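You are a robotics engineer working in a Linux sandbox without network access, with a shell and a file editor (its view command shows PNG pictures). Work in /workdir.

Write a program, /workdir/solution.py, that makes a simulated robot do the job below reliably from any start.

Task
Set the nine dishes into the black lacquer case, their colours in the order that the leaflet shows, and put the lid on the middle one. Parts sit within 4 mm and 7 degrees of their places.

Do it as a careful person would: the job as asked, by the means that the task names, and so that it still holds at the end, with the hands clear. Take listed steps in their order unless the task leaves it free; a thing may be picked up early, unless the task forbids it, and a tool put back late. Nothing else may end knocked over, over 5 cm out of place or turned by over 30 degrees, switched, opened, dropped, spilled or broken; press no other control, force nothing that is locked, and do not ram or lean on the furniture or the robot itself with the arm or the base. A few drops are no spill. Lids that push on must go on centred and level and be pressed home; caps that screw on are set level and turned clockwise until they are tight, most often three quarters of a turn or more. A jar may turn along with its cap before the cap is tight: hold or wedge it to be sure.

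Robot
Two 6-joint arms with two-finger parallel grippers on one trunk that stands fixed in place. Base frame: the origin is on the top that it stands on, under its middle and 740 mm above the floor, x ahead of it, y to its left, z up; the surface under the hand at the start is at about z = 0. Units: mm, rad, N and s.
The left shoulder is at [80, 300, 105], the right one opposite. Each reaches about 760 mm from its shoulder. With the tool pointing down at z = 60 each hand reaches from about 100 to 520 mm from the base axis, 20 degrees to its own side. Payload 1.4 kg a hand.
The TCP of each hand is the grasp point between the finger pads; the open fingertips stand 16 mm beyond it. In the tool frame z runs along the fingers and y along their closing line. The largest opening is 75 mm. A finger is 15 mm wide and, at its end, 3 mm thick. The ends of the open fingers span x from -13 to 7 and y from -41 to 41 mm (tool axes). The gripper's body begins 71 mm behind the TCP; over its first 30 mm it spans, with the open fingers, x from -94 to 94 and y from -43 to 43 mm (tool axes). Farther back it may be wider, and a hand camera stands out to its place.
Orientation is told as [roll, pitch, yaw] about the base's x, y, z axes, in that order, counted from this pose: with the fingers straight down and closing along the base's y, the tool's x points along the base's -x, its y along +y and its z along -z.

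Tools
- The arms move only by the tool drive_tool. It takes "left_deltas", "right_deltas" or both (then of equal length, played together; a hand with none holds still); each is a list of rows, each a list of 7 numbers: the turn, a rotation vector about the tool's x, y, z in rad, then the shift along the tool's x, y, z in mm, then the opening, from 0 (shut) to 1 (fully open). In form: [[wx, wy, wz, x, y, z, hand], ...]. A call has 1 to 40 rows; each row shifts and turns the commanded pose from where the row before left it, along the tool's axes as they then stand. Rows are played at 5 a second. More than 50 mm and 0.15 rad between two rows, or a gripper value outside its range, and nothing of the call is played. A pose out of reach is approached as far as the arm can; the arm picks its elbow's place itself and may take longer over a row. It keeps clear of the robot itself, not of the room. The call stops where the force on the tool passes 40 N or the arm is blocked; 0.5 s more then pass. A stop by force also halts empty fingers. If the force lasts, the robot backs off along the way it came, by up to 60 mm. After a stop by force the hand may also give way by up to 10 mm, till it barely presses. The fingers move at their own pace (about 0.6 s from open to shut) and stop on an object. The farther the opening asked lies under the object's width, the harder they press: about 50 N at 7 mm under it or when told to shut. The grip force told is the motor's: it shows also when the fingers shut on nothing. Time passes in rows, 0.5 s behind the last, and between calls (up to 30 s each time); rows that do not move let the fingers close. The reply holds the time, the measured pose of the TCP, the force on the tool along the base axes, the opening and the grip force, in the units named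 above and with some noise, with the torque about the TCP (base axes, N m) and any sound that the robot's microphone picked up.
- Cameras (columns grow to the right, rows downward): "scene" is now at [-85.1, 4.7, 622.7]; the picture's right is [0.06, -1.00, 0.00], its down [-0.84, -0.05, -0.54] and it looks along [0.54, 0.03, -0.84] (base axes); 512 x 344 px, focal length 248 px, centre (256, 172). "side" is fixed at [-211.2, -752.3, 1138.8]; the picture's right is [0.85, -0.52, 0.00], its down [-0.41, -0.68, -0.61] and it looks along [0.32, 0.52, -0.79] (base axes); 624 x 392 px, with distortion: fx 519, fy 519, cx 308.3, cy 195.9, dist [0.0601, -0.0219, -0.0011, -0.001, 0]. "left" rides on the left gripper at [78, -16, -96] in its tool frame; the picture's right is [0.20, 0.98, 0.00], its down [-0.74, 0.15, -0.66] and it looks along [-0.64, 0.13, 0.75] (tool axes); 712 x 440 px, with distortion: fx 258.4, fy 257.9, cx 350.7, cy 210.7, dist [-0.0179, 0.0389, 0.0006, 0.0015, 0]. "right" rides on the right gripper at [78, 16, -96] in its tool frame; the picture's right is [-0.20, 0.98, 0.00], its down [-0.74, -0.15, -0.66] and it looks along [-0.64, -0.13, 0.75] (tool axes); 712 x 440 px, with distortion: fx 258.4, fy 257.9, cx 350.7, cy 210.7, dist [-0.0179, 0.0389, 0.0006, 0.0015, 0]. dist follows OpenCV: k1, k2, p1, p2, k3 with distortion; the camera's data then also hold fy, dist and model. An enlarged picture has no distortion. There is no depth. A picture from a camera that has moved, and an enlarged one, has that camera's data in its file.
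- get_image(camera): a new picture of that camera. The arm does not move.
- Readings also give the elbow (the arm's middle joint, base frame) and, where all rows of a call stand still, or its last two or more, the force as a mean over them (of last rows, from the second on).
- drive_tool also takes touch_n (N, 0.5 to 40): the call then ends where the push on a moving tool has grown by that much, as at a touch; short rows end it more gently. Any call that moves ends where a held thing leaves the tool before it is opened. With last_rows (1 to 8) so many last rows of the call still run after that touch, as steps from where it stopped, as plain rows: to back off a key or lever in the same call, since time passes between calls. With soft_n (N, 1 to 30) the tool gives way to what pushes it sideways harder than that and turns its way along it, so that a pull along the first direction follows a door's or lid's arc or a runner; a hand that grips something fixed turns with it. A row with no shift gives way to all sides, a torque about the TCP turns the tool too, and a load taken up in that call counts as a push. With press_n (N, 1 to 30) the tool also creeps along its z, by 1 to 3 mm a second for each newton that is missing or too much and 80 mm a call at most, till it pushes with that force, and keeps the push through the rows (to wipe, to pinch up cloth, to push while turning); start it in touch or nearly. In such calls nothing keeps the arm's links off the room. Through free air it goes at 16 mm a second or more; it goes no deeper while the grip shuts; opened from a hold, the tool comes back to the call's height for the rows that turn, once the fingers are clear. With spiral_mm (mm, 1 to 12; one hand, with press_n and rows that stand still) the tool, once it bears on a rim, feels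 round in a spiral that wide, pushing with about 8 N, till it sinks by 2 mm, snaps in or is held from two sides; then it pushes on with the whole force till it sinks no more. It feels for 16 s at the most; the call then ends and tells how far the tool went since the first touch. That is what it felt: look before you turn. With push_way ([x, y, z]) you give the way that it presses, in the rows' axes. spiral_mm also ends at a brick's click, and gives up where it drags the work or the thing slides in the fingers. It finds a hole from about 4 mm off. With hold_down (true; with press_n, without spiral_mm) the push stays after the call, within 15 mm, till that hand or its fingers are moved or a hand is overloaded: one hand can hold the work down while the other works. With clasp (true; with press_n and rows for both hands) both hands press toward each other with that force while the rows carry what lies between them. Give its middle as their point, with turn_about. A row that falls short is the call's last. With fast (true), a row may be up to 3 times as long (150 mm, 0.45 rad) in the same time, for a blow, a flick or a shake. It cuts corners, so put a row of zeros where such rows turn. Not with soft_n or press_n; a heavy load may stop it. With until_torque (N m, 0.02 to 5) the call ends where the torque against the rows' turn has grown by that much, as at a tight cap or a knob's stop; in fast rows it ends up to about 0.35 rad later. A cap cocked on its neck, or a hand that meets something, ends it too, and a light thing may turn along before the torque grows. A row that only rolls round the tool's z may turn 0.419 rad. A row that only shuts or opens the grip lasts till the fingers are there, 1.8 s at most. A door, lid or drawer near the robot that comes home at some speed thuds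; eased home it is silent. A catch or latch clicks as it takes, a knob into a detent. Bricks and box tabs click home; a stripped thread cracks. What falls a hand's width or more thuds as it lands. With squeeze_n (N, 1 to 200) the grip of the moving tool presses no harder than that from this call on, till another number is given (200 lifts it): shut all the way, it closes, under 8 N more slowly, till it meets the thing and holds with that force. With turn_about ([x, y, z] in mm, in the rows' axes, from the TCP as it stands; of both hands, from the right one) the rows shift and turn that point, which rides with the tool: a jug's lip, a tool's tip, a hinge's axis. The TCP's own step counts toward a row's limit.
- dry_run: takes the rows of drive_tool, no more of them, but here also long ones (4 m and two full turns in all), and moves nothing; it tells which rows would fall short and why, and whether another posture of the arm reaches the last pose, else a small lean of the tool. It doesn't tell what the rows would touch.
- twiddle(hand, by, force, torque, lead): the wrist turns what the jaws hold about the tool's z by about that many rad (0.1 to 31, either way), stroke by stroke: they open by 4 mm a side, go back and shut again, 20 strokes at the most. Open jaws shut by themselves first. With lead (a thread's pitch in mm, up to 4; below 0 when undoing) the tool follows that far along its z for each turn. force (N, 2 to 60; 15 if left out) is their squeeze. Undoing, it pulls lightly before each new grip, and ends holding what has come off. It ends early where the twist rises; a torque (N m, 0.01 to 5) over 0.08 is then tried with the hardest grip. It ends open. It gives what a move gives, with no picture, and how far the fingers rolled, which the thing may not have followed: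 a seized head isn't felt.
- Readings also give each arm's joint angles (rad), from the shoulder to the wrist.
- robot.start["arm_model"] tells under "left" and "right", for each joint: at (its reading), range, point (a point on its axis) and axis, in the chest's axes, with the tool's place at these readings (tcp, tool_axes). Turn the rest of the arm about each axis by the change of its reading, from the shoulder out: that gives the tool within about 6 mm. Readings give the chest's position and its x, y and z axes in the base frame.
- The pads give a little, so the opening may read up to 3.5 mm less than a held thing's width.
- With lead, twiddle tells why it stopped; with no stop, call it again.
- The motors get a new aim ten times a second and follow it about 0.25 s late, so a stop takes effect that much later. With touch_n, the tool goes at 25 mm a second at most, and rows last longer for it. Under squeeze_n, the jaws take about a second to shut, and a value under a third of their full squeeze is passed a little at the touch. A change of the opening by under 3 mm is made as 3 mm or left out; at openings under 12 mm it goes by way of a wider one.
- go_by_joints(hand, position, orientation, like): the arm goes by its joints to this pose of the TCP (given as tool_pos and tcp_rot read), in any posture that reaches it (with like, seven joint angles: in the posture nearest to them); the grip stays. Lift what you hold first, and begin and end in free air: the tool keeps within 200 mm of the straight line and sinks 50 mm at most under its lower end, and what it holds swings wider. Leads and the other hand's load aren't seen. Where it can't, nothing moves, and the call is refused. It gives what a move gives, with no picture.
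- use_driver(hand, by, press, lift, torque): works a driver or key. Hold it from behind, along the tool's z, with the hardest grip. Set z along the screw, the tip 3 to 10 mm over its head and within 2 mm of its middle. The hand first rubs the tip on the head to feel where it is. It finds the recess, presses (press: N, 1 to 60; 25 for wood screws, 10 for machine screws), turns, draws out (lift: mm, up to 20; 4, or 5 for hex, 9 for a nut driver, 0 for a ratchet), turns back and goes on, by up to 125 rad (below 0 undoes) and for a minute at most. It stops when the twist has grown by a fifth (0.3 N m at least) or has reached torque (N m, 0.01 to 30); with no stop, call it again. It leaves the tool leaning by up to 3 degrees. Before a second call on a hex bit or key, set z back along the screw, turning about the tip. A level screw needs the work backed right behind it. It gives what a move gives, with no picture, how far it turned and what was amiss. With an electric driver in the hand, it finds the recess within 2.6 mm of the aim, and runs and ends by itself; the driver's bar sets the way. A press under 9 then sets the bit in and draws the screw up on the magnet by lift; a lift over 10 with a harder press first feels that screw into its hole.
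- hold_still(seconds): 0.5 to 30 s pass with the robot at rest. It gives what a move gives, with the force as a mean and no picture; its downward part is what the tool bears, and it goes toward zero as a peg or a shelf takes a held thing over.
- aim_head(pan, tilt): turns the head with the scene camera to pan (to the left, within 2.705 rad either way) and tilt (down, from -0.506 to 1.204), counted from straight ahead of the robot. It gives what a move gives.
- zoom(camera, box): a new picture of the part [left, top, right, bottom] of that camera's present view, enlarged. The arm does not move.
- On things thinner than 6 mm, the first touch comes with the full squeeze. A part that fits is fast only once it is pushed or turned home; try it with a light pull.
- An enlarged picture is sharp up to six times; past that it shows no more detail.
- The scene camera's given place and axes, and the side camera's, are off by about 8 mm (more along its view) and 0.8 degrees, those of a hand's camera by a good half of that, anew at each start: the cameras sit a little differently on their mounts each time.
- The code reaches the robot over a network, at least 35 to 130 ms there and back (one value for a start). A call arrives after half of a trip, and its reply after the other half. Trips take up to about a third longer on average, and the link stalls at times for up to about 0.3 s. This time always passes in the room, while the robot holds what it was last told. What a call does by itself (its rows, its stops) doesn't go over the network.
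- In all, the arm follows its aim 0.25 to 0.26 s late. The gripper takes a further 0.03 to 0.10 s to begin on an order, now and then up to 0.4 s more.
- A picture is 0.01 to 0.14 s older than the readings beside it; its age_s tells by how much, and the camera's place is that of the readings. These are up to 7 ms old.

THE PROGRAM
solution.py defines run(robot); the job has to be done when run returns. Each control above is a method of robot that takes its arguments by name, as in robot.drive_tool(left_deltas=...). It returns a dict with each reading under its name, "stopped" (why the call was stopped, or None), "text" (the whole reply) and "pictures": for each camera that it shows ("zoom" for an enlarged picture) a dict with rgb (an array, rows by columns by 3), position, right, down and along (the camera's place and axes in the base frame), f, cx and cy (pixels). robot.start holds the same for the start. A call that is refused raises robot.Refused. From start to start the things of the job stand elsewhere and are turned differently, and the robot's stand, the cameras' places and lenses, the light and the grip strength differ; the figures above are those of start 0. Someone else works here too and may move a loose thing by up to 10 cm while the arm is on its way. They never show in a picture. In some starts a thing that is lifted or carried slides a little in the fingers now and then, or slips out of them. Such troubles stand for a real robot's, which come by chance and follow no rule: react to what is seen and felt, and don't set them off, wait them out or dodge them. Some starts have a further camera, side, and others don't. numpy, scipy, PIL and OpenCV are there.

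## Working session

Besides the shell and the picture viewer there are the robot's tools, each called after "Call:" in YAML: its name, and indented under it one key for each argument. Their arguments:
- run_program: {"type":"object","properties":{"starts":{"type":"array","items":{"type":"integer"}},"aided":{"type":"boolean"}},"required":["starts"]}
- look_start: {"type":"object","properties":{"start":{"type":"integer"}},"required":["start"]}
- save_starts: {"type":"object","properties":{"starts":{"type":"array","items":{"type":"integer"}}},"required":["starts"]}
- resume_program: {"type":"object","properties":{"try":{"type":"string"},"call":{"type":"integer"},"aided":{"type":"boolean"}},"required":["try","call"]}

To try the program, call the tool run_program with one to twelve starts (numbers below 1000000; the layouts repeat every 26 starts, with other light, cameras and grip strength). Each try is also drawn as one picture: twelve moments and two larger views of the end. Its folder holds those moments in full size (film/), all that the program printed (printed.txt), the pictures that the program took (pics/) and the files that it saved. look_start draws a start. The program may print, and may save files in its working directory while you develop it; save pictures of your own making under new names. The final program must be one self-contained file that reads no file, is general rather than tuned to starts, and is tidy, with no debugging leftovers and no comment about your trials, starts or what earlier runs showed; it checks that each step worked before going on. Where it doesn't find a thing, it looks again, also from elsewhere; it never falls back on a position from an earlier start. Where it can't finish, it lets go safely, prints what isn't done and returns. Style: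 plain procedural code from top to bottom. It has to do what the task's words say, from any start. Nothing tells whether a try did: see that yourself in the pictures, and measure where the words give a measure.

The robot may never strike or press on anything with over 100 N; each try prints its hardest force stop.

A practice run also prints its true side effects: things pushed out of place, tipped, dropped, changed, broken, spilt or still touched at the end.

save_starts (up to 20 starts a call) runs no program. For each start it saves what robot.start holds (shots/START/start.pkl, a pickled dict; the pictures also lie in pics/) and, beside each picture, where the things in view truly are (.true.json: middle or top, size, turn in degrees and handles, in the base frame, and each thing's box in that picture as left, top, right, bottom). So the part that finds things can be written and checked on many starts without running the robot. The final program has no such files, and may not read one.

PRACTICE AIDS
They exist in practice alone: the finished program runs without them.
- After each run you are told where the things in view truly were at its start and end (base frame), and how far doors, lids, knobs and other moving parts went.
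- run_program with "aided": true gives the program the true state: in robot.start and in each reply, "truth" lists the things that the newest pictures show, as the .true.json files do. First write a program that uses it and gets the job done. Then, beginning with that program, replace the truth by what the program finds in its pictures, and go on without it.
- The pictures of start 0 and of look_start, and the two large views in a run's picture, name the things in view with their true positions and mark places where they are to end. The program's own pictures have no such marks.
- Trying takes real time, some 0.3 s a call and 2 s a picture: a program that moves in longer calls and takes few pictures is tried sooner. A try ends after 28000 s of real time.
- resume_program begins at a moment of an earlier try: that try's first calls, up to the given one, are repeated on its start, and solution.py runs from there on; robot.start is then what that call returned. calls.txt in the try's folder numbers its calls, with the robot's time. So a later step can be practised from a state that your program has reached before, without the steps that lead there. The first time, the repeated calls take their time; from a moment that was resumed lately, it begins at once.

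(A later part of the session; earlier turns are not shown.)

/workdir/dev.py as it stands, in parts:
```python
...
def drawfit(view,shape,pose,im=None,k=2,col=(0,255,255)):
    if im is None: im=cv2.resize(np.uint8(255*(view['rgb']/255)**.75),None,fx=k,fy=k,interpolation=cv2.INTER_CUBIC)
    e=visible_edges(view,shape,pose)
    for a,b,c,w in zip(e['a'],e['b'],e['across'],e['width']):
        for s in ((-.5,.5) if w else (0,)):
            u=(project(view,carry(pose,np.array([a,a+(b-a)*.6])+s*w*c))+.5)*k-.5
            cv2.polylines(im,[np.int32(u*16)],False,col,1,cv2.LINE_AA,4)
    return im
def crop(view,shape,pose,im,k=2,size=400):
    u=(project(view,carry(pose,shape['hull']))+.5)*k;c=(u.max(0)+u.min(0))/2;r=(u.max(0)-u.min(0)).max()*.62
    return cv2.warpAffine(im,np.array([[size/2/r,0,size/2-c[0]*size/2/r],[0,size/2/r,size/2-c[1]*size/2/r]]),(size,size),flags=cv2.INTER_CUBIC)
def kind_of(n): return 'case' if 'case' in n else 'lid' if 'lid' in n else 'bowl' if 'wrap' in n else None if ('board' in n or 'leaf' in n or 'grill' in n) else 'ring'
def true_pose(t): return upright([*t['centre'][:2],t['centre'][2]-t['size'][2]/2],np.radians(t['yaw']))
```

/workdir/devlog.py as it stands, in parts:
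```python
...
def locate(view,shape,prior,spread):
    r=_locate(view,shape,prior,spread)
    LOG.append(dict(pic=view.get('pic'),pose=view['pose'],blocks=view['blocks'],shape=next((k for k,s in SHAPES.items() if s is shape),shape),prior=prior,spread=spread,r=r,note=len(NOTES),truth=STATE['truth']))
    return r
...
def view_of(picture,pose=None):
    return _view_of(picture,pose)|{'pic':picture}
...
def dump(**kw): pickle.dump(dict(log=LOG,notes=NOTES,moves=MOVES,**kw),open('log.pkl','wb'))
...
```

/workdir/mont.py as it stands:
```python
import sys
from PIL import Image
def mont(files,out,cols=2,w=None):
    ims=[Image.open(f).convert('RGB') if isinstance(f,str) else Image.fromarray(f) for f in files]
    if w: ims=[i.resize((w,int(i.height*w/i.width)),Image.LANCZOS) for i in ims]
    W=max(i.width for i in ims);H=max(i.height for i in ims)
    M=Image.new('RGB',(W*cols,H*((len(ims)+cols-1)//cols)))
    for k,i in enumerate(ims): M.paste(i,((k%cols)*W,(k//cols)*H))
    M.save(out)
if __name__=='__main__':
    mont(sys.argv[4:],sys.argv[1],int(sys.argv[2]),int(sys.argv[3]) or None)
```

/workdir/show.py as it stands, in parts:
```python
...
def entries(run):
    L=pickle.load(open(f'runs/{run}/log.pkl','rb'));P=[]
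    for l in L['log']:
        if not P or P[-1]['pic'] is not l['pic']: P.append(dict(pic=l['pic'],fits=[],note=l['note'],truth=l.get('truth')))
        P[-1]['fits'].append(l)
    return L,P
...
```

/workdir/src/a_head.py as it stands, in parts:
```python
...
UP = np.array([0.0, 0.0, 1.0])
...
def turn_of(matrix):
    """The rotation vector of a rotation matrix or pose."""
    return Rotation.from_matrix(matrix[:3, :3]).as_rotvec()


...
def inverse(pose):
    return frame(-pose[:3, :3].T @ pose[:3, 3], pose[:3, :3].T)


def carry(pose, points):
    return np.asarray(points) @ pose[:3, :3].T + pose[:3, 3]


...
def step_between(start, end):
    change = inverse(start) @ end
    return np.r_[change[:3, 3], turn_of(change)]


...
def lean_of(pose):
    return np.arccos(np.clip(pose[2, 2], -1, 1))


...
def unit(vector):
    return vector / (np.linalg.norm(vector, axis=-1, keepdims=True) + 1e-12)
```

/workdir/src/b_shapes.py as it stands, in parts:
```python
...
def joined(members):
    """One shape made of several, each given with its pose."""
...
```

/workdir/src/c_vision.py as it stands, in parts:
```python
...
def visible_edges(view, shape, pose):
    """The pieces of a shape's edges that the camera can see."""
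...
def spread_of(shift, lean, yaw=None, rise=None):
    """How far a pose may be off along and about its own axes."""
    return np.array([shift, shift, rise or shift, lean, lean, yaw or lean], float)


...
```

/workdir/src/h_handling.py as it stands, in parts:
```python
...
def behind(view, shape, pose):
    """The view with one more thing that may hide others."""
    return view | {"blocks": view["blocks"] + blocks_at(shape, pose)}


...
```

```bash
cd /workdir; cat > t13.py <<'E'
from show import *
ims=[];run=None
for a in sys.argv[1:]:
    if not a.isdigit(): L,P=entries(a);continue
    F=[l for l in P[int(a)]['fits'] if isinstance(l['shape'],str)];l=max(F,key=lambda l:l['r'][1]-.01*l['spread'][0]);sh=SHAPES[l['shape']]
    v=view_of(l['pic'],l['pose']);v['blocks']=l['blocks']
    im=crop(v,sh,l['r'][0],drawfit(v,sh,l['r'][0],None,5),5,640);cv2.putText(im,f"{a} {l['r'][1]:.2f}",(5,25),0,.9,(255,255,255),2);ims.append(im)
mont(ims,'m1.png',3)
E
python3 show.py 011_start21 | sed -n 8,20p; python3 t13.py 011_start9 23 24 25 27 31 32 011_start21 12 14 17
```

```text
7 r0.57 r0.60 r0.61 
8 r0.61 r0.61 r0.61 
9 r0.88 ('carrot', 46)
10 r0.75 ('carrot', 46)
11 r0.82 ('carrot', 46)
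12 r0.65 ('carrot', 46)
13 r0.67 ('carrot', 46)
14 r0.58 r0.58 r0.58 ('carrot', 46)
15 x0.94 r0.51 r0.56 r0.56 ('carrot', 46)
16 x0.93 r0.54 r0.54 r0.54 ('carrot', 46)
17 x0.92 r0.56 r0.55 r0.55 ('carrot', 46)
18 x0.87 r0.52 r0.52 r0.51 ('carrot', 19)
19 x0.87 r0.54 r0.55 r0.55 ('carrot', 7)
```

View /workdir/m1.png

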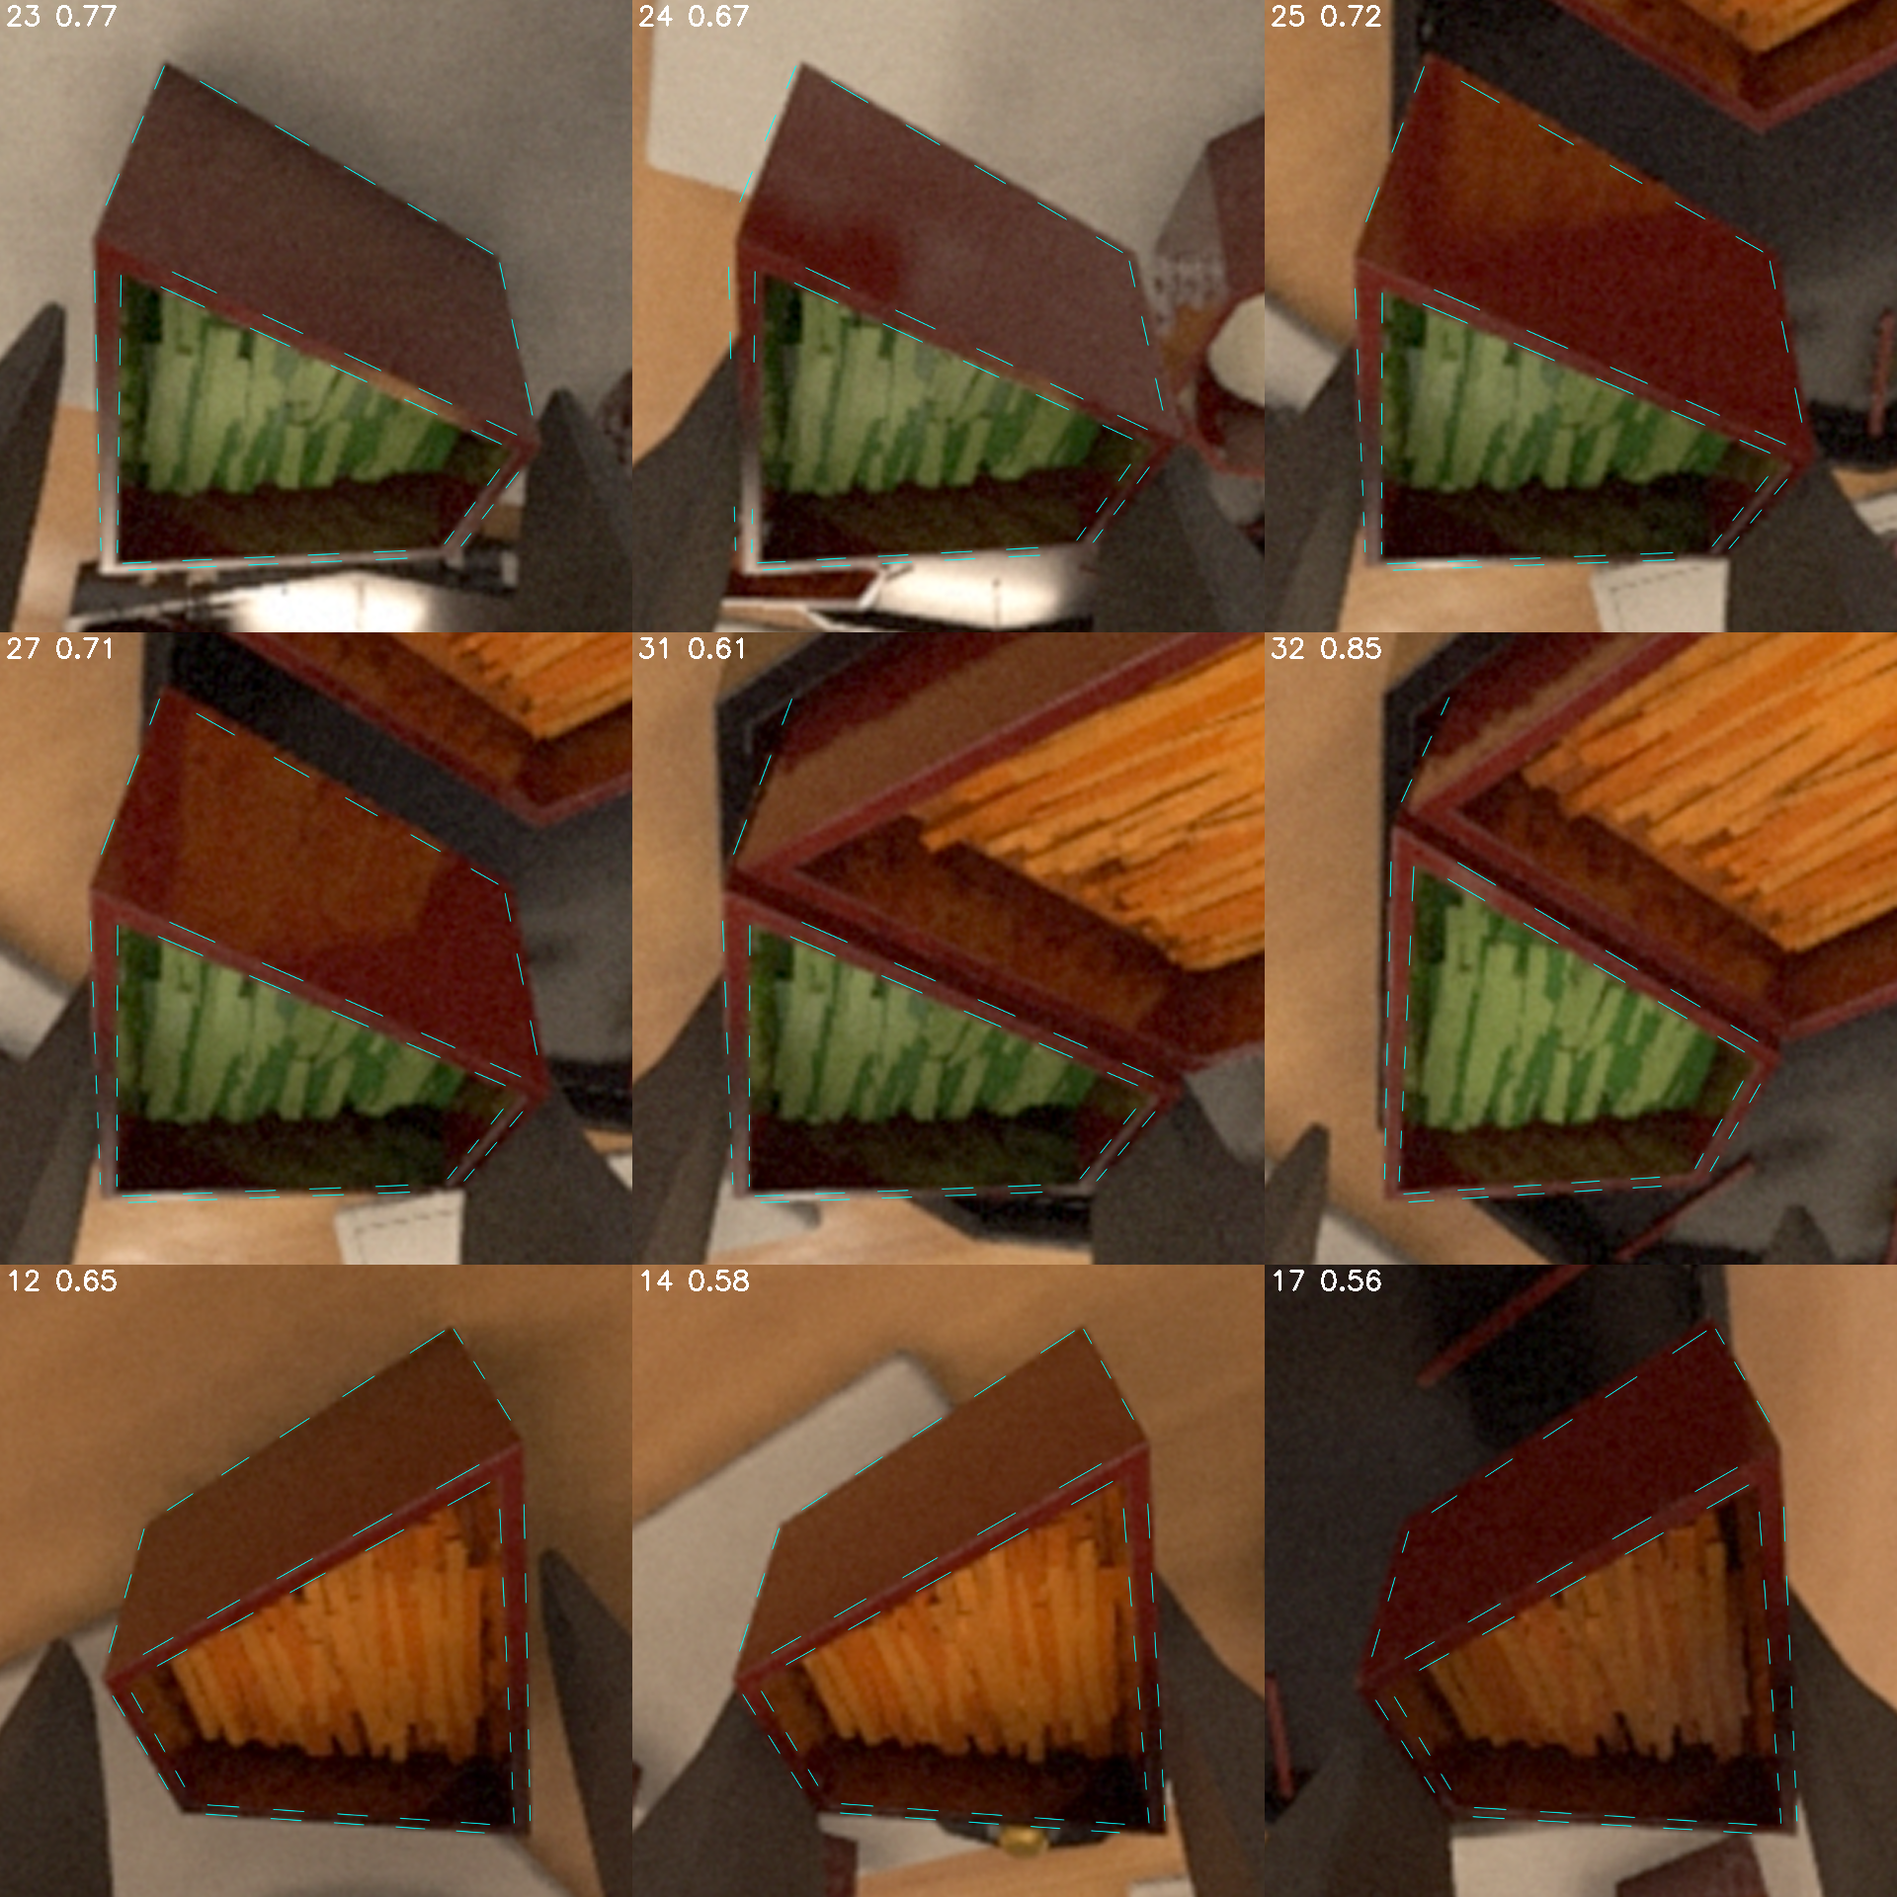

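```bash
cd /workdir; cat > mkD.py <<'E'
from show import *
NAMES=['carrot dish','cucumber dish','egg yolk dish','beef dish','egg white dish','pepper dish','mushroom dish','radish dish','wheat wrap dish','inlaid lid']
D=[]
for run in sys.argv[1:]:
    L,P=entries(run)
    for i,p in enumerate(P):
        X=[l for l in p['fits'] if not isinstance(l['shape'],str)]
        if not X or i<2: continue
        l=X[-1];t={x['name']:x for x in p['truth']};n=L['notes'][min(p['note'],len(L['notes'])-1)]
        if 'lacquer case' not in t or n[0] not in('stage','left'): continue
        c=true_pose(t['lacquer case'])
        rel={m:(inverse(c)@true_pose(t[m]),t[m]['tilt']) for m in NAMES if m in t and np.hypot(*(np.array(t[m]['centre'][:2])-c[:2,3]))<100}
        own=[q for q in p['fits'] if isinstance(q['shape'],str)]
        if not own or n[1] not in rel: continue
        D.append(dict(run=run,i=i,pic=p['pic'],pose=l['pose'],fingers=l['blocks'][:2],case=l['r'][0],rel=rel,name=n[1],stage=n[0],above=n[2],own=own[0]['prior'] if n[0]=='stage' else own[-1]['r'][0]))
pickle.dump(D,open('D.pkl','wb'));print(len(D))
E
python3 mkD.py 011_start{3,9,12,21}
cat > t16.py <<'E'
from dev import *
D=pickle.load(open('D.pkl','rb'));np.set_printoptions(precision=2,suppress=True,linewidth=200)
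R=[]
for d in D:
    if d['stage']!='left' or kind_of(d['name'])!='ring': continue
    v=view_of(d['pic'],d['pose']);v['blocks']=d['fingers'];case=d['case'];rel=d['rel']
    allv=v
    for m,(p,t) in rel.items(): allv=behind(allv,SHAPES[kind_of(m)],case@p)
    c,qc,cov=locate(allv,SHAPES['case'],case,spread_of(3,.03))
    s=''
    for m,(p,t) in rel.items():
        if t>0: continue
        w=behind(v,SHAPES['case'],c)
        for m2,(p2,_) in rel.items():
            if m2!=m: w=behind(w,SHAPES[kind_of(m2)],c@p2)
        if len(visible_edges(w,SHAPES['ring'],c@p)['a'])<18: continue
        e,q,_=locate(w,SHAPES['ring'],c@p,spread_of(3,.04));e=inverse(c)@e
        eye=carry(inverse(c),v['pose'][:3,3]);top=carry(p,[0,0,36]);h=unit((top-eye)*[1,1,0]);side=np.cross(UP,h)
        err=carry(e,[0,0,36])-top;rot=turn_of(e@inverse(p))
        R.append([m==d['name'],err@h,err@side,err[2],np.degrees(rot@side),np.degrees(rot@h),np.degrees(rot[2]),q,qc,np.linalg.norm(top-eye),len(rel)])
        if m==d['name']: print(d['run'],m[:6],np.array(R[-1][1:]),step_between(case,c)[:3],np.sqrt(np.diag(cov))[:3])
R=np.array(R)
for k in(1,0): r=R[R[:,0]==k];print(k,len(r),np.median(r,0),'\n   ',1.48*np.median(abs(r-np.median(r,0)),0))
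E
python3 t16.py
```

```text
300
011_start3 carrot [  0.23   0.89  -0.11   0.43  -0.18  -0.84   0.76   0.86 152.25   1.  ] [ 0.01 -0.01  0.02] [0.15 0.13 0.19]
011_start3 cucumb [ -0.36  -0.22  -0.74  -0.36   0.61  -0.68   0.88   0.91 154.54   2.  ] [-0.33 -0.17  0.34] [0.17 0.15 0.2 ]
011_start3 egg yo [ -0.84   0.22  -0.63   0.06   0.29   0.26   0.91   0.93 159.11   3.  ] [0.07 0.4  0.13] [0.14 0.16 0.19]
011_start3 egg wh [  0.62   0.43  -0.45   0.35   0.7   -0.14   0.84   0.85 155.25   5.  ] [-0.31  0.02  0.38] [0.4  0.61 1.  ]
011_start3 pepper [ -0.19  -0.2   -0.63  -0.45   0.05   0.12   0.87   0.84 156.16   6.  ] [-0.03  0.49 -0.38] [0.35 0.65 1.11]
011_start3 mushro [  0.16   0.53  -0.47  -0.45  -0.62  -0.45   0.86   0.74 149.94   7.  ] [-0.16  0.88 -1.18] [0.28 0.68 1.17]
011_start3 radish [  0.07  -0.49   0.46   0.12   0.25  -0.18   0.74   0.78 161.28   8.  ] [-0.21  0.08 -0.17] [0.97 0.96 2.45]
011_start9 carrot [ -0.45   1.07  -0.53  -0.3   -0.53  -1.13   0.83   0.89 143.89   1.  ] [ 0.01 -0.01  0.01] [0.17 0.13 0.21]
011_start12 carrot [  0.17   0.56   0.53   0.93  -0.44  -1.26   0.85   0.86 135.82   1.  ] [0.01 0.   0.01] [0.18 0.13 0.21]
011_start12 cucumb [ -0.88  -0.62  -0.69  -0.47   0.66  -0.1    0.91   0.93 147.6    2.  ] [-0.21 -0.07  0.15] [0.17 0.17 0.21]
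011_start12 egg yo [ -0.45   0.19  -0.22   0.09   0.25   0.01   0.91   0.95 146.78   3.  ] [ 0.01 -0.08  0.16] [0.14 0.36 0.38]
011_start12 beef d [  0.64  -0.72  -0.85   0.37  -0.04   0.13   0.89   0.94 133.9    4.  ] [ 0.1   0.41 -0.15] [0.33 0.58 0.76]
011_start12 pepper [  0.81   0.18  -0.69   0.93  -0.77  -0.01   0.9    0.64 145.54   6.  ] [ 0.17 -0.4  -1.64] [0.36 0.52 1.17]
011_start12 radish [  0.38   0.05   0.77   0.66   0.35  -0.41   0.77   0.83 153.78   8.  ] [-0.61  0.46 -0.23] [0.8  0.98 2.86]
011_start21 cucumb [ -0.18  -0.02  -0.34   0.38  -0.04   0.06   0.8    0.92 151.97   2.  ] [-1.3   0.29 -0.48] [0.2  0.16 0.21]
011_start21 egg yo [  0.06  -0.18  -0.14   0.14   0.05  -0.83   0.89   0.93 144.57   3.  ] [-0.46 -0.34  0.22] [0.36 0.51 0.62]
011_start21 beef d [  0.18  -0.77  -0.81   0.06   0.07  -0.47   0.89   0.94 148.85   4.  ] [0.3  0.15 0.47] [0.22 0.45 0.58]
011_start21 pepper [  1.21  -0.15  -0.59   0.26   0.07  -0.18   0.89   0.69 148.09   6.  ] [-0.07 -0.04 -0.47] [0.43 0.49 1.15]
011_start21 mushro [  1.55  -0.06  -0.94   0.41  -0.53  -0.08   0.84   0.53 145.96   7.  ] [-0.18  0.08 -0.2 ] [0.43 0.8  1.47]
011_start21 radish [ -1.14   0.48   1.08  -0.52   0.     0.42   0.67   0.83 157.04   8.  ] [-0.22  0.48 -0.22] [0.85 1.07 2.87]
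1 20 [  1.     0.12   0.02  -0.5    0.13   0.05  -0.16   0.86   0.86 149.39   4.  ] 
    [0.   0.73 0.48 0.38 0.43 0.35 0.42 0.04 0.11 6.82 2.96]
0 30 [  0.     0.68  -0.02   0.1    0.23  -0.11  -0.4    0.87   0.74 213.62   7.  ] 
    [ 0.    0.63  0.7   0.62  0.34  0.45  0.52  0.04  0.14 21.71  1.48]
```

```bash
cd /workdir; cat > t17.py <<'E'
from dev import *
D=pickle.load(open('D.pkl','rb'));np.set_printoptions(precision=1,suppress=True,linewidth=200)
def prep(d):
    v=view_of(d['pic'],d['pose']);v['blocks']=d['fingers'];case=d['case'];rel=d['rel'];n=d['name']
    w=behind(v,SHAPES[kind_of(n)],d['own'])
    for m,(p,t) in rel.items():
        if m!=n and t>0: w=behind(w,SHAPES[kind_of(m)],case@p)
    comp=joined([(SHAPES['case'],np.eye(4))]+[(SHAPES[kind_of(m)],p) for m,(p,t) in rel.items() if m!=n and t==0])
    c,qc,cov=locate(w,comp,case,spread_of(3,.03))
    w=behind(v,SHAPES['case'],c)
    for m,(p,t) in rel.items():
        if m!=n: w=behind(w,SHAPES[kind_of(m)],c@p)
    return w,c
def err(d,c,e):
    p,t=d['rel'][d['name']];e=inverse(c)@e;eye=carry(inverse(c),d['pose'][:3,3]);mid=carry(p,[0,0,18]);h=unit((mid-eye)*[1,1,0])
    x=carry(e,[0,0,18])-mid
    return np.array([x@h,x@np.cross(UP,h),x[2],np.degrees(lean_of(e))-t])
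if __name__=='__main__':
  G={}
  for d in D:
    if kind_of(d['name'])!='ring': continue
    w,c=prep(d);e,q,cov=locate(w,SHAPES['ring'],d['own'],np.array([4,1,4,.04,.08,.04]))
    G.setdefault((d['run'][4:],d['name'][:6],d['stage']),[]).append(np.r_[err(d,d['case'],d['own']),err(d,c,d['own']),err(d,c,e),q,np.sqrt(np.diag(cov))[[0,2]],np.degrees(np.sqrt(cov[4,4]))])
  for k,r in G.items():
    m=np.median(r,0)
    if k[2]=='stage' or abs(m[:3]).max()>1.5: print(*k,len(r),'run',m[:4],'truecomp',m[4:8],'refit',m[8:12],'sd',np.std(r,0)[8:11],m[12:])
E
python3 t17.py
```

```text
start3 carrot stage 6 run [ 1.8  1.  -1.2 -0.8] truecomp [ 1.8  1.  -1.2 -0.8] refit [ 1.   1.  -0.7 -0.5] sd [0.3 0.3 0.9] [0.5 0.6 0.5 0.4]
start3 cucumb stage 5 run [-1.3  0.9 -0.4 -0.4] truecomp [ 0.9  0.3 -0.4  0.2] refit [ 0.9  0.4 -0.5 -0. ] sd [0.3 0.4 0.3] [0.6 0.8 0.5 0.5]
start3 egg yo stage 7 run [0.2 0.6 0.8 0.4] truecomp [ 0.8 -0.1 -0.6  0.5] refit [ 0.2  0.1 -0.2  0.5] sd [0.4 0.4 0.3] [0.6 0.5 0.4 0.4]
start3 beef d stage 6 run [ 2.  -0.1 -1.4 -0.6] truecomp [ 2.3 -0.5 -1.8 -0.6] refit [ 1.8 -0.6 -1.6 -0.1] sd [0.2 0.3 0.6] [0.6 0.6 0.4 0.5]
start3 egg wh stage 6 run [ 2.  -0.6 -2.4 -0.3] truecomp [ 2.1 -0.2 -2.2 -0.4] refit [ 1.5 -0.2 -2.  -0.5] sd [0.3 0.4 0.4] [0.5 0.5 0.4 0.4]
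start3 pepper stage 6 run [ 0.6  1.1 -1.7 -0.6] truecomp [ 0.7  0.9 -1.5 -0.6] refit [ 0.3  0.9 -1.5 -0.1] sd [0.4 0.3 0.4] [0.6 0.4 0.4 0.4]
start3 mushro stage 7 run [ 2.3  1.6 -2.5 -0.3] truecomp [ 1.7  0.8 -1.1 -0.1] refit [ 1.1  0.5 -1.1  0.1] sd [0.5 0.3 1.2] [0.7 0.6 0.3 0.3]
start3 mushro left 1 run [ 1.1  0.7 -1.6  0.7] truecomp [ 0.5  0.3 -0.4  0.4] refit [ 0.5  0.3 -0.7  0.5] sd [0. 0. 0.] [0.9 0.6 0.5 0.4]
start3 radish stage 6 run [ 0.5 -0.2 -0.7 -0.1] truecomp [ 0.8 -0.2 -0.6 -0. ] refit [0.8 0.1 0.4 1. ] sd [1.4 0.3 2.2] [0.5 0.8 0.7 0.6]
start3 radish left 1 run [-2.6 -0.4  0.7  3.2] truecomp [-2.4 -0.3 -0.1  2.6] refit [ 0.1 -0.7 -0.1  1.1] sd [0. 0. 0.] [0.7 0.9 0.8 0.8]
start9 carrot stage 5 run [ 0.5  1.1 -1.   0.1] truecomp [ 0.5  1.1 -1.   0.1] refit [ 0.1  1.1 -0.9  0.3] sd [0.2 0.2 0.2] [0.5 0.5 0.4 0.4]
start9 cucumb stage 7 run [ 2.6 -1.2 -0.9 -1.6] truecomp [ 2.3 -1.1 -0.6 -1.6] refit [ 0.8 -0.7  0.  -0.7] sd [0.7 0.2 0.2] [0.7 0.7 0.4 0.3]
start9 cucumb left 1 run [ 2.8 -1.4 -1.6 -1.2] truecomp [ 1.7 -1.1 -1.3 -1.4] refit [ 1.2 -1.  -1.2 -0.8] sd [0. 0. 0.] [0.9 0.8 0.5 0.5]
start9 egg yo stage 10 run [ 2.1 -1.9 -1.7 -0.8] truecomp [ 1.1 -0.2 -0.2 -0.8] refit [ 1.  -0.5 -0.1 -0.4] sd [1.  0.6 0.7] [0.7 1.2 0.5 0.4]
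start9 egg yo left 1 run [ 3.9 -3.3 -2.9 -0.4] truecomp [ 1.7 -0.9 -1.4 -0.8] refit [ 0.9 -0.6 -0.9 -0.1] sd [0. 0. 0.] [0.9 0.8 0.5 0.4]
start9 beef d stage 5 run [ 2.2 -1.  -2.6 -0.4] truecomp [ 2.4 -1.3 -1.8  0.1] refit [ 2.4 -1.2 -1.5  0.2] sd [0.7 0.2 0.3] [0.6 0.7 0.4 0.4]
start9 beef d left 1 run [ 2.8 -0.7 -3.3 -1.3] truecomp [ 2.4 -0.6 -1.5 -0.6] refit [ 2.2 -0.6 -1.4 -0.4] sd [0. 0. 0.] [0.9 0.7 0.4 0.4]
start9 egg wh stage 9 run [ 3.2 -0.7 -1.5 -1.1] truecomp [ 4.4 -0.3 -1.8 -0.9] refit [ 2.7 -0.4 -1.2 -0.3] sd [0.5 0.4 0.2] [0.8 0.6 0.2 0.3]
start9 egg wh left 1 run [ 2.8  0.4 -0.7 -1.4] truecomp [ 2.8  0.4 -1.6 -1.2] refit [ 2.3  0.5 -1.4 -0.9] sd [0. 0. 0.] [0.9 0.7 0.3 0.4]
start9 pepper stage 5 run [ 3.6  1.6 -4.  -0.2] truecomp [ 1.6  0.3 -1.6  0.4] refit [ 1.1  0.6 -1.6 -0.2] sd [0.6 0.4 0.7] [0.7 0.4 0.3 0.3]
start9 pepper left 1 run [ 1.2  0.8 -4.5 -1.2] truecomp [ 1.   0.8 -1.5 -1.1] refit [ 0.8  0.8 -1.6 -0.7] sd [0. 0. 0.] [0.9 0.4 0.4 0.4]
start9 mushro stage 25 run [-2.3  2.4  1.  -1.2] truecomp [-0.7  1.1  0.4 -0.2] refit [-0.6  0.8  0.4 -0.1] sd [2.4 1.2 1.9] [0.7 0.7 0.3 0.2]
start12 carrot stage 5 run [ 1.2  0.5 -0.7  0.1] truecomp [ 1.2  0.5 -0.7  0.1] refit [ 0.5  0.5 -0.4  0.4] sd [0.5 0.3 0.5] [0.6 0.5 0.4 0.4]
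start12 cucumb stage 5 run [-0.1 -0.   0.1 -0.6] truecomp [ 1.4 -0.7 -0.5 -0.2] refit [ 1.3 -0.5 -0.7 -0.2] sd [0.6 0.4 0.3] [0.7 0.7 0.4 0.5]
start12 egg yo stage 5 run [ 0.2  0.2  0.2 -0.9] truecomp [ 1.6 -0.3 -0.2 -0.8] refit [ 1.4 -0.3 -0.9  0.3] sd [0.4 0.3 0.1] [0.8 0.8 0.4 0.4]
start12 beef d stage 6 run [ 1.7 -0.7 -1.6 -0.7] truecomp [ 1.5 -0.7 -1.2 -0.7] refit [ 1.1 -0.7 -1.1  0.2] sd [0.4 0.3 0.2] [0.6 0.6 0.3 0.4]
start12 egg wh stage 9 run [ 2.5 -0.6 -2.3 -0.2] truecomp [ 2.1 -0.7 -0.9  0.3] refit [ 2.  -0.6 -0.8  0.4] sd [0.5 0.6 0.4] [0.7 0.6 0.3 0.3]
start12 egg wh left 1 run [ 3.7  0.1 -1.4 -1.1] truecomp [ 2.   0.6 -0.9 -1.8] refit [ 2.   0.6 -0.9 -1.6] sd [0. 0. 0.] [0.9 0.7 0.4 0.4]
start12 pepper stage 5 run [ 2.8  0.5 -1.6 -0.7] truecomp [ 2.5  0.3 -1.1 -0.6] refit [ 2.1  0.5 -1.2 -0.2] sd [0.5 0.2 0.4] [0.7 0.4 0.3 0.3]
start12 pepper left 1 run [ 0.5 -0.1 -3.1  1.3] truecomp [ 0.3  0.1 -0.6  0.4] refit [ 0.3  0.1 -0.7  0.3] sd [0. 0. 0.] [0.9 0.4 0.4 0.4]
start12 mushro stage 8 run [ 1.8  0.9 -1.4 -0.7] truecomp [ 1.9  0.8 -0.9 -0.1] refit [ 1.4  0.4 -0.8  0.1] sd [0.5 0.2 0.5] [0.7 0.4 0.3 0.3]
start12 mushro left 1 run [ 1.6  1.3 -1.4 -1.3] truecomp [ 0.6  0.6 -1.5 -0.6] refit [ 0.5  0.6 -1.4 -0.4] sd [0. 0. 0.] [0.9 0.5 0.4 0.4]
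start12 radish stage 7 run [ 0.9 -1.7 -3.4 -1.7] truecomp [ 0.7 -0.6 -0.9 -0.1] refit [ 0.7 -0.2 -0.8 -0.2] sd [0.4 0.3 1.9] [0.6 0.8 0.6 0.6]
start21 carrot stage 7 run [ 2.9  0.7 -2.8 -1.7] truecomp [ 2.9  0.7 -2.8 -1.6] refit [ 0.8  0.2 -1.2 -0.3] sd [0.3 0.3 0.4] [0.5 0.6 0.4 0.4]
start21 carrot left 1 run [ 1.4  0.9 -1.9 -1.4] truecomp [ 1.5  0.9 -1.9 -1.4] refit [-0.2  0.4 -0.1  0. ] sd [0. 0. 0.] [0.8 0.7 0.6 0.6]
start21 cucumb stage 7 run [-1.5  1.7 -2.2 -0.8] truecomp [ 0.8 -0.4 -1.  -0.1] refit [ 0.3 -0.4 -0.7 -0.2] sd [0.4 0.3 0.4] [0.6 0.9 0.6 0.5]
start21 cucumb left 1 run [-1.5  1.6 -0.8  0.8] truecomp [ 0.5  0.1 -0.6  1. ] refit [ 0.1  0.1 -0.6  0.8] sd [0. 0. 0.] [0.8 1.  0.7 1.1]
start21 egg yo stage 5 run [ 0.1 -0.2  0.4 -0.5] truecomp [ 0.8 -0.4  0.4 -0.4] refit [ 0.6 -0.4  0.6 -0.2] sd [0.2 0.2 0.5] [0.7 0.8 0.3 0.3]
start21 beef d stage 12 run [ 1.5 -1.1 -0.3 -0.6] truecomp [ 1.2 -1.1 -0.5 -0.7] refit [ 1.2 -1.  -0.7  0.1] sd [0.4 0.2 0.3] [0.7 0.8 0.4 0.4]
start21 egg wh stage 7 run [ 2.9  1.  -2.3 -2.3] truecomp [ 2.9  0.4 -1.2 -0.9] refit [ 2.4  0.5 -0.4  0.3] sd [0.4 0.3 0.5] [0.8 0.6 0.2 0.3]
start21 egg wh left 1 run [ 3.1  1.  -0.8 -2.5] truecomp [ 1.8  0.6  0.4 -1.7] refit [0.2 0.9 0.2 0.4] sd [0. 0. 0.] [0.9 0.6 0.3 0.3]
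start21 pepper stage 5 run [ 2.9  0.5 -1.3 -0.4] truecomp [ 2.7  0.3 -0.9 -0.3] refit [ 2.2  0.1 -0.6  0. ] sd [0.5 0.3 0.5] [0.7 0.4 0.3 0.3]
start21 mushro stage 9 run [ 2.9  0.  -1.   0.1] truecomp [ 2.4 -0.2 -0.7  0.1] refit [ 2.2 -0.2 -0.7  0.2] sd [0.4 0.3 0.4] [0.7 0.5 0.2 0.3]
start21 mushro left 1 run [ 1.7 -0.1 -1.   0.4] truecomp [ 1.8 -0.2 -1.3  0.7] refit [ 1.5 -0.2 -1.1  0.8] sd [0. 0. 0.] [0.8 0.5 0.3 0.3]
start21 radish stage 5 run [-0.3  1.1 -0.3 -0.4] truecomp [ 1.1 -0.3 -1.4 -0.5] refit [ 1.1 -0.1 -0.9  0.4] sd [0.5 0.3 0.5] [0.6 0.7 0.6 0.6]
```

```bash
cd /workdir && ls && cat build.sh && wc -l src/*.py && cat src/a_head.py src/b_shapes.py
```

```text
D.pkl
V.pkl
build.sh
bundle.py
bundle2.py
cal.py
cal2.py
dev.py
devlog.py
exp2.py
exp3.py
exp4.py
exp5.py
exp6.py
fing.py
geo.py
kin.py
lay.py
m1.png
m2.png
m3.png
mkD.py
mont.py
pics
plotlay.py
runs
shots
show.py
solution.py
src
src_old1
start0
t1.py
t10.py
t11.py
t12.py
t13.py
t14.py
t15.py
t16.py
t17.py
t2.py
t3.py
t4.py
t5.py
t6.py
t7.py
t8.py
t9.py
#!/bin/bash
cat "$@" > solution.py
   74 src/a_head.py
  135 src/b_shapes.py
  209 src/c_vision.py
   79 src/d_kin.py
  158 src/e_motion.py
   71 src/g_plan.py
  186 src/h_handling.py
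  912 total
"""Set nine dishes into the lacquer case as the leaflet shows, and put the lid on the middle one.

Poses are 4 x 4 matrices, lengths are in mm and angles in rad. A thing's own frame stands on the
middle of its underside; a ring dish's y axis points at its narrow end.
"""
import cv2
import numpy as np
from scipy.ndimage import gaussian_filter1d, maximum_filter
from scipy.optimize import linear_sum_assignment
from scipy.spatial import ConvexHull
from scipy.spatial.transform import Rotation

UP = np.array([0.0, 0.0, 1.0])
EIGHTH = np.pi / 4


# ---------------------------------------------------------------- poses

def turn(vector):
    """The rotation matrix of a rotation vector."""
    return cv2.Rodrigues(np.asarray(vector, float))[0]


def turn_of(matrix):
    """The rotation vector of a rotation matrix or pose."""
    return Rotation.from_matrix(matrix[:3, :3]).as_rotvec()


def frame(place=(0, 0, 0), axes=None):
    pose = np.eye(4)
    pose[:3, 3] = place
    if axes is not None:
        pose[:3, :3] = axes
    return pose


def upright(place, yaw):
    return frame(place, turn([0, 0, yaw]))


def inverse(pose):
    return frame(-pose[:3, :3].T @ pose[:3, 3], pose[:3, :3].T)


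def carry(pose, points):
    return np.asarray(points) @ pose[:3, :3].T + pose[:3, 3]


def nudged(pose, step):
    """The pose after a shift and a turn along its own axes."""
    return pose @ frame(step[:3], turn(step[3:]))


def step_between(start, end):
    change = inverse(start) @ end
    return np.r_[change[:3, 3], turn_of(change)]


def yaw_of(pose):
    return np.arctan2(pose[1, 0] - pose[0, 1], pose[0, 0] + pose[1, 1])


def lean_of(pose):
    return np.arccos(np.clip(pose[2, 2], -1, 1))


def wrapped(angle, period=2 * np.pi):
    return (angle + period / 2) % period - period / 2


def unit(vector):
    return vector / (np.linalg.norm(vector, axis=-1, keepdims=True) + 1e-12)


# ---------------------------------------------------------------- the shapes of the things

DISH_OUTLINE = np.array([[-41.3, -29.0], [41.3, -29.0], [17.3, 29.0], [-17.3, 29.0]])
DISH_HEIGHT, DISH_WALL, DISH_TAPER = 36.0, 2.8, 2.5
BOWL_RADIUS, BOWL_HEIGHT, BOWL_WALL, BOWL_TAPER = 42.0, 48.0, 2.7, 2.2
CASE_RADIUS, CASE_HEIGHT, CASE_WALL, CASE_FLOOR = 107.6, 18.0, 4.6, 6.0
RIB_ENDS, RIB_HEIGHT, RIB_WIDTH = (53.0, 106.0), 9.0, 2.7
RING_RADIUS = 74.0
LID_PLUG, LID_TOP, LID_HEIGHT, KNOB_RADIUS = 7.0, 12.0, 32.0, 8.0
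INLAY = np.array([[14.3, 0], [25.3, -5.2], [34.7, 0], [25.3, 5.2]])
FINGER = {"toe": [6, 0, 16], "tip": [5.9, 2.8, 16], "knee": [6.1, 7.5, -11.1], "shoulder": [6.2, 25.7, -55],
          "heel": [-6.5, 0, 15.9], "back": [-45.2, 0, -36.2], "root": [6, 0, -66], "hip": [-58, 25, -55]}


def octagon(apothem):
    angles = EIGHTH * (np.arange(8) + 0.5)
    return apothem / np.cos(EIGHTH / 2) * np.c_[np.cos(angles), np.sin(angles)]


def at_height(outline, z):
    return np.c_[outline, np.full(len(outline), z)]


def sides_of(outline):
    """The ends and the outward normal of each side of a level, anticlockwise outline."""
    return [(a, b, unit(np.cross(b - a, UP))) for a, b in zip(outline, np.roll(outline, -1, 0))]


def inset(outline, by):
    normals = np.array([normal[:2] for _, _, normal in sides_of(at_height(outline, 0))])
    both = normals + np.roll(normals, 1, 0)
    return outline - by * both / (both * normals).sum(1, keepdims=True)


def prism(outline, low, high):
    return np.r_[at_height(outline, low), at_height(outline, high)]


def planes_of(points):
    return np.unique(ConvexHull(points).equations.round(6), axis=0)


def blocks_at(shape, pose):
    return [planes @ inverse(pose) for planes in shape["blocks"]]


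def edge(a, b, across, face=UP, width=0.0, light=0, weight=1.0, piece=11.0):
    """An edge cut into pieces. It borders the face that lies across from it and looks along face.

    With a width it is the middle of a band of red lacquer; else light tells whether the face is
    lighter (1) or darker (-1) than what lies beside it.
    """
    count = max(1, round(np.linalg.norm(b - a) / piece))
    return [{"a": a + (b - a) * (k + 0.1) / count, "b": a + (b - a) * (k + 0.9) / count, "across": across,
             "face": face, "width": width, "light": light, "weight": weight} for k in range(count)]


def shape_of(pieces, solids, hull):
    """Edges to fit, blocks that hide edges, and the corners of the hull."""
    return {"edges": {key: np.array([piece[key] for piece in pieces], float) for key in pieces[0]},
            "blocks": [planes_of(solid) for solid in solids], "hull": hull}


def dish_shape(outline, height, wall, taper):
    """A dish with this outline at its rim; its foot is narrower by the taper all round."""
    rim, foot = at_height(outline, height), at_height(inset(outline, taper), 0)
    pieces = []
    for a, b, out in sides_of(at_height(inset(outline, wall / 2), height)):
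        pieces += edge(a + 2 * unit(b - a), b - 2 * unit(b - a), -out, width=wall)
    for (a, b, out), (above_a, above_b, _) in zip(sides_of(foot), sides_of(rim)):
        face = unit(out - UP * taper / height)
        pieces += edge(a, b, UP, face, weight=0.5)
        pieces += edge(a, above_a, unit(b - a), face, weight=0.35)
        pieces += edge(b, above_b, unit(a - b), face, weight=0.35)
    solid = np.r_[at_height(inset(outline, taper + 0.4), 0.4), at_height(inset(outline, 0.4), height - 0.4)]
    return shape_of(pieces, [solid], np.r_[foot, rim])


def case_shape():
    pieces, walls = [], []
    for a, b, out in sides_of(at_height(octagon(CASE_RADIUS), CASE_HEIGHT)):
        pieces += edge(a, b, -out, light=-1, weight=0.7)
        pieces += edge(a - CASE_WALL * out, b - CASE_WALL * out, out, weight=0.2)
        top = np.array([a - 0.4 * out, b - 0.4 * out, a - 4 * out, b - 4 * out])
        walls.append(prism(top[:, :2], 0, CASE_HEIGHT - 0.4))
    for along in unit(at_height(octagon(1), 0)):
        inner, outer = (along * radius + UP * RIB_HEIGHT for radius in RIB_ENDS)
        pieces += edge(inner, outer, np.cross(UP, along), width=RIB_WIDTH)
    return shape_of(pieces, walls, prism(octagon(CASE_RADIUS), 0, CASE_HEIGHT))


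def lid_shape():
    pieces = []
    for a, b, out in sides_of(at_height(octagon(BOWL_RADIUS), LID_TOP)):
        pieces += edge(a, b, -out, light=-1)
    for index in range(8):
        for a, b, out in sides_of(carry(upright([0, 0, 0], index * EIGHTH), at_height(INLAY, LID_TOP))):
            pieces += edge(a, b, -out, light=1, weight=0.6)
    knob = prism(octagon(KNOB_RADIUS + 1), LID_TOP, LID_HEIGHT)
    return shape_of(pieces, [knob], prism(octagon(BOWL_RADIUS), 0, LID_TOP))


def finger_corners(sign, opening):
    """The corners of one finger in the tool frame."""
    return {name: np.array([x, sign * (y + opening / 2), z]) for name, (x, y, z) in FINGER.items()}


def fingers_shape(opening):
    """Both fingers as the hand's camera sees them."""
    pieces, solids = [], []
    for sign in (-1, 1):
        at = finger_corners(sign, opening)
        inward, ahead = np.array([0, -sign, 0]), np.array([1.0, 0, 0])
        pieces += edge(at["tip"], at["knee"], inward, ahead, piece=5.0)
        pieces += edge(at["knee"], at["shoulder"], inward, ahead, weight=0.5)
        pieces += edge(at["heel"], at["back"], ahead, inward, weight=0.5)
        pieces += edge(at["toe"], at["heel"], -UP, inward, piece=4.0)
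        pieces += edge(at["toe"], at["tip"], -UP, ahead, weight=2.0)
        solids += [np.array(list(at.values()))]
    return shape_of(pieces, [], np.concatenate(solids)) | {"solids": solids}


def joined(members):
    """One shape made of several, each given with its pose."""
    edges = {key: np.concatenate([carry(pose, shape["edges"][key]) if key in "ab" else
                                  shape["edges"][key] @ pose[:3, :3].T if key in ("across", "face") else
                                  shape["edges"][key] for shape, pose in members]) for key in members[0][0]["edges"]}
    return {"edges": edges, "blocks": [block for shape, pose in members for block in blocks_at(shape, pose)],
            "hull": np.concatenate([carry(pose, shape["hull"]) for shape, pose in members])}


SHAPES = {"ring": dish_shape(DISH_OUTLINE, DISH_HEIGHT, DISH_WALL, DISH_TAPER), "case": case_shape(),
          "bowl": dish_shape(octagon(BOWL_RADIUS), BOWL_HEIGHT, BOWL_WALL, BOWL_TAPER), "lid": lid_shape()}
```

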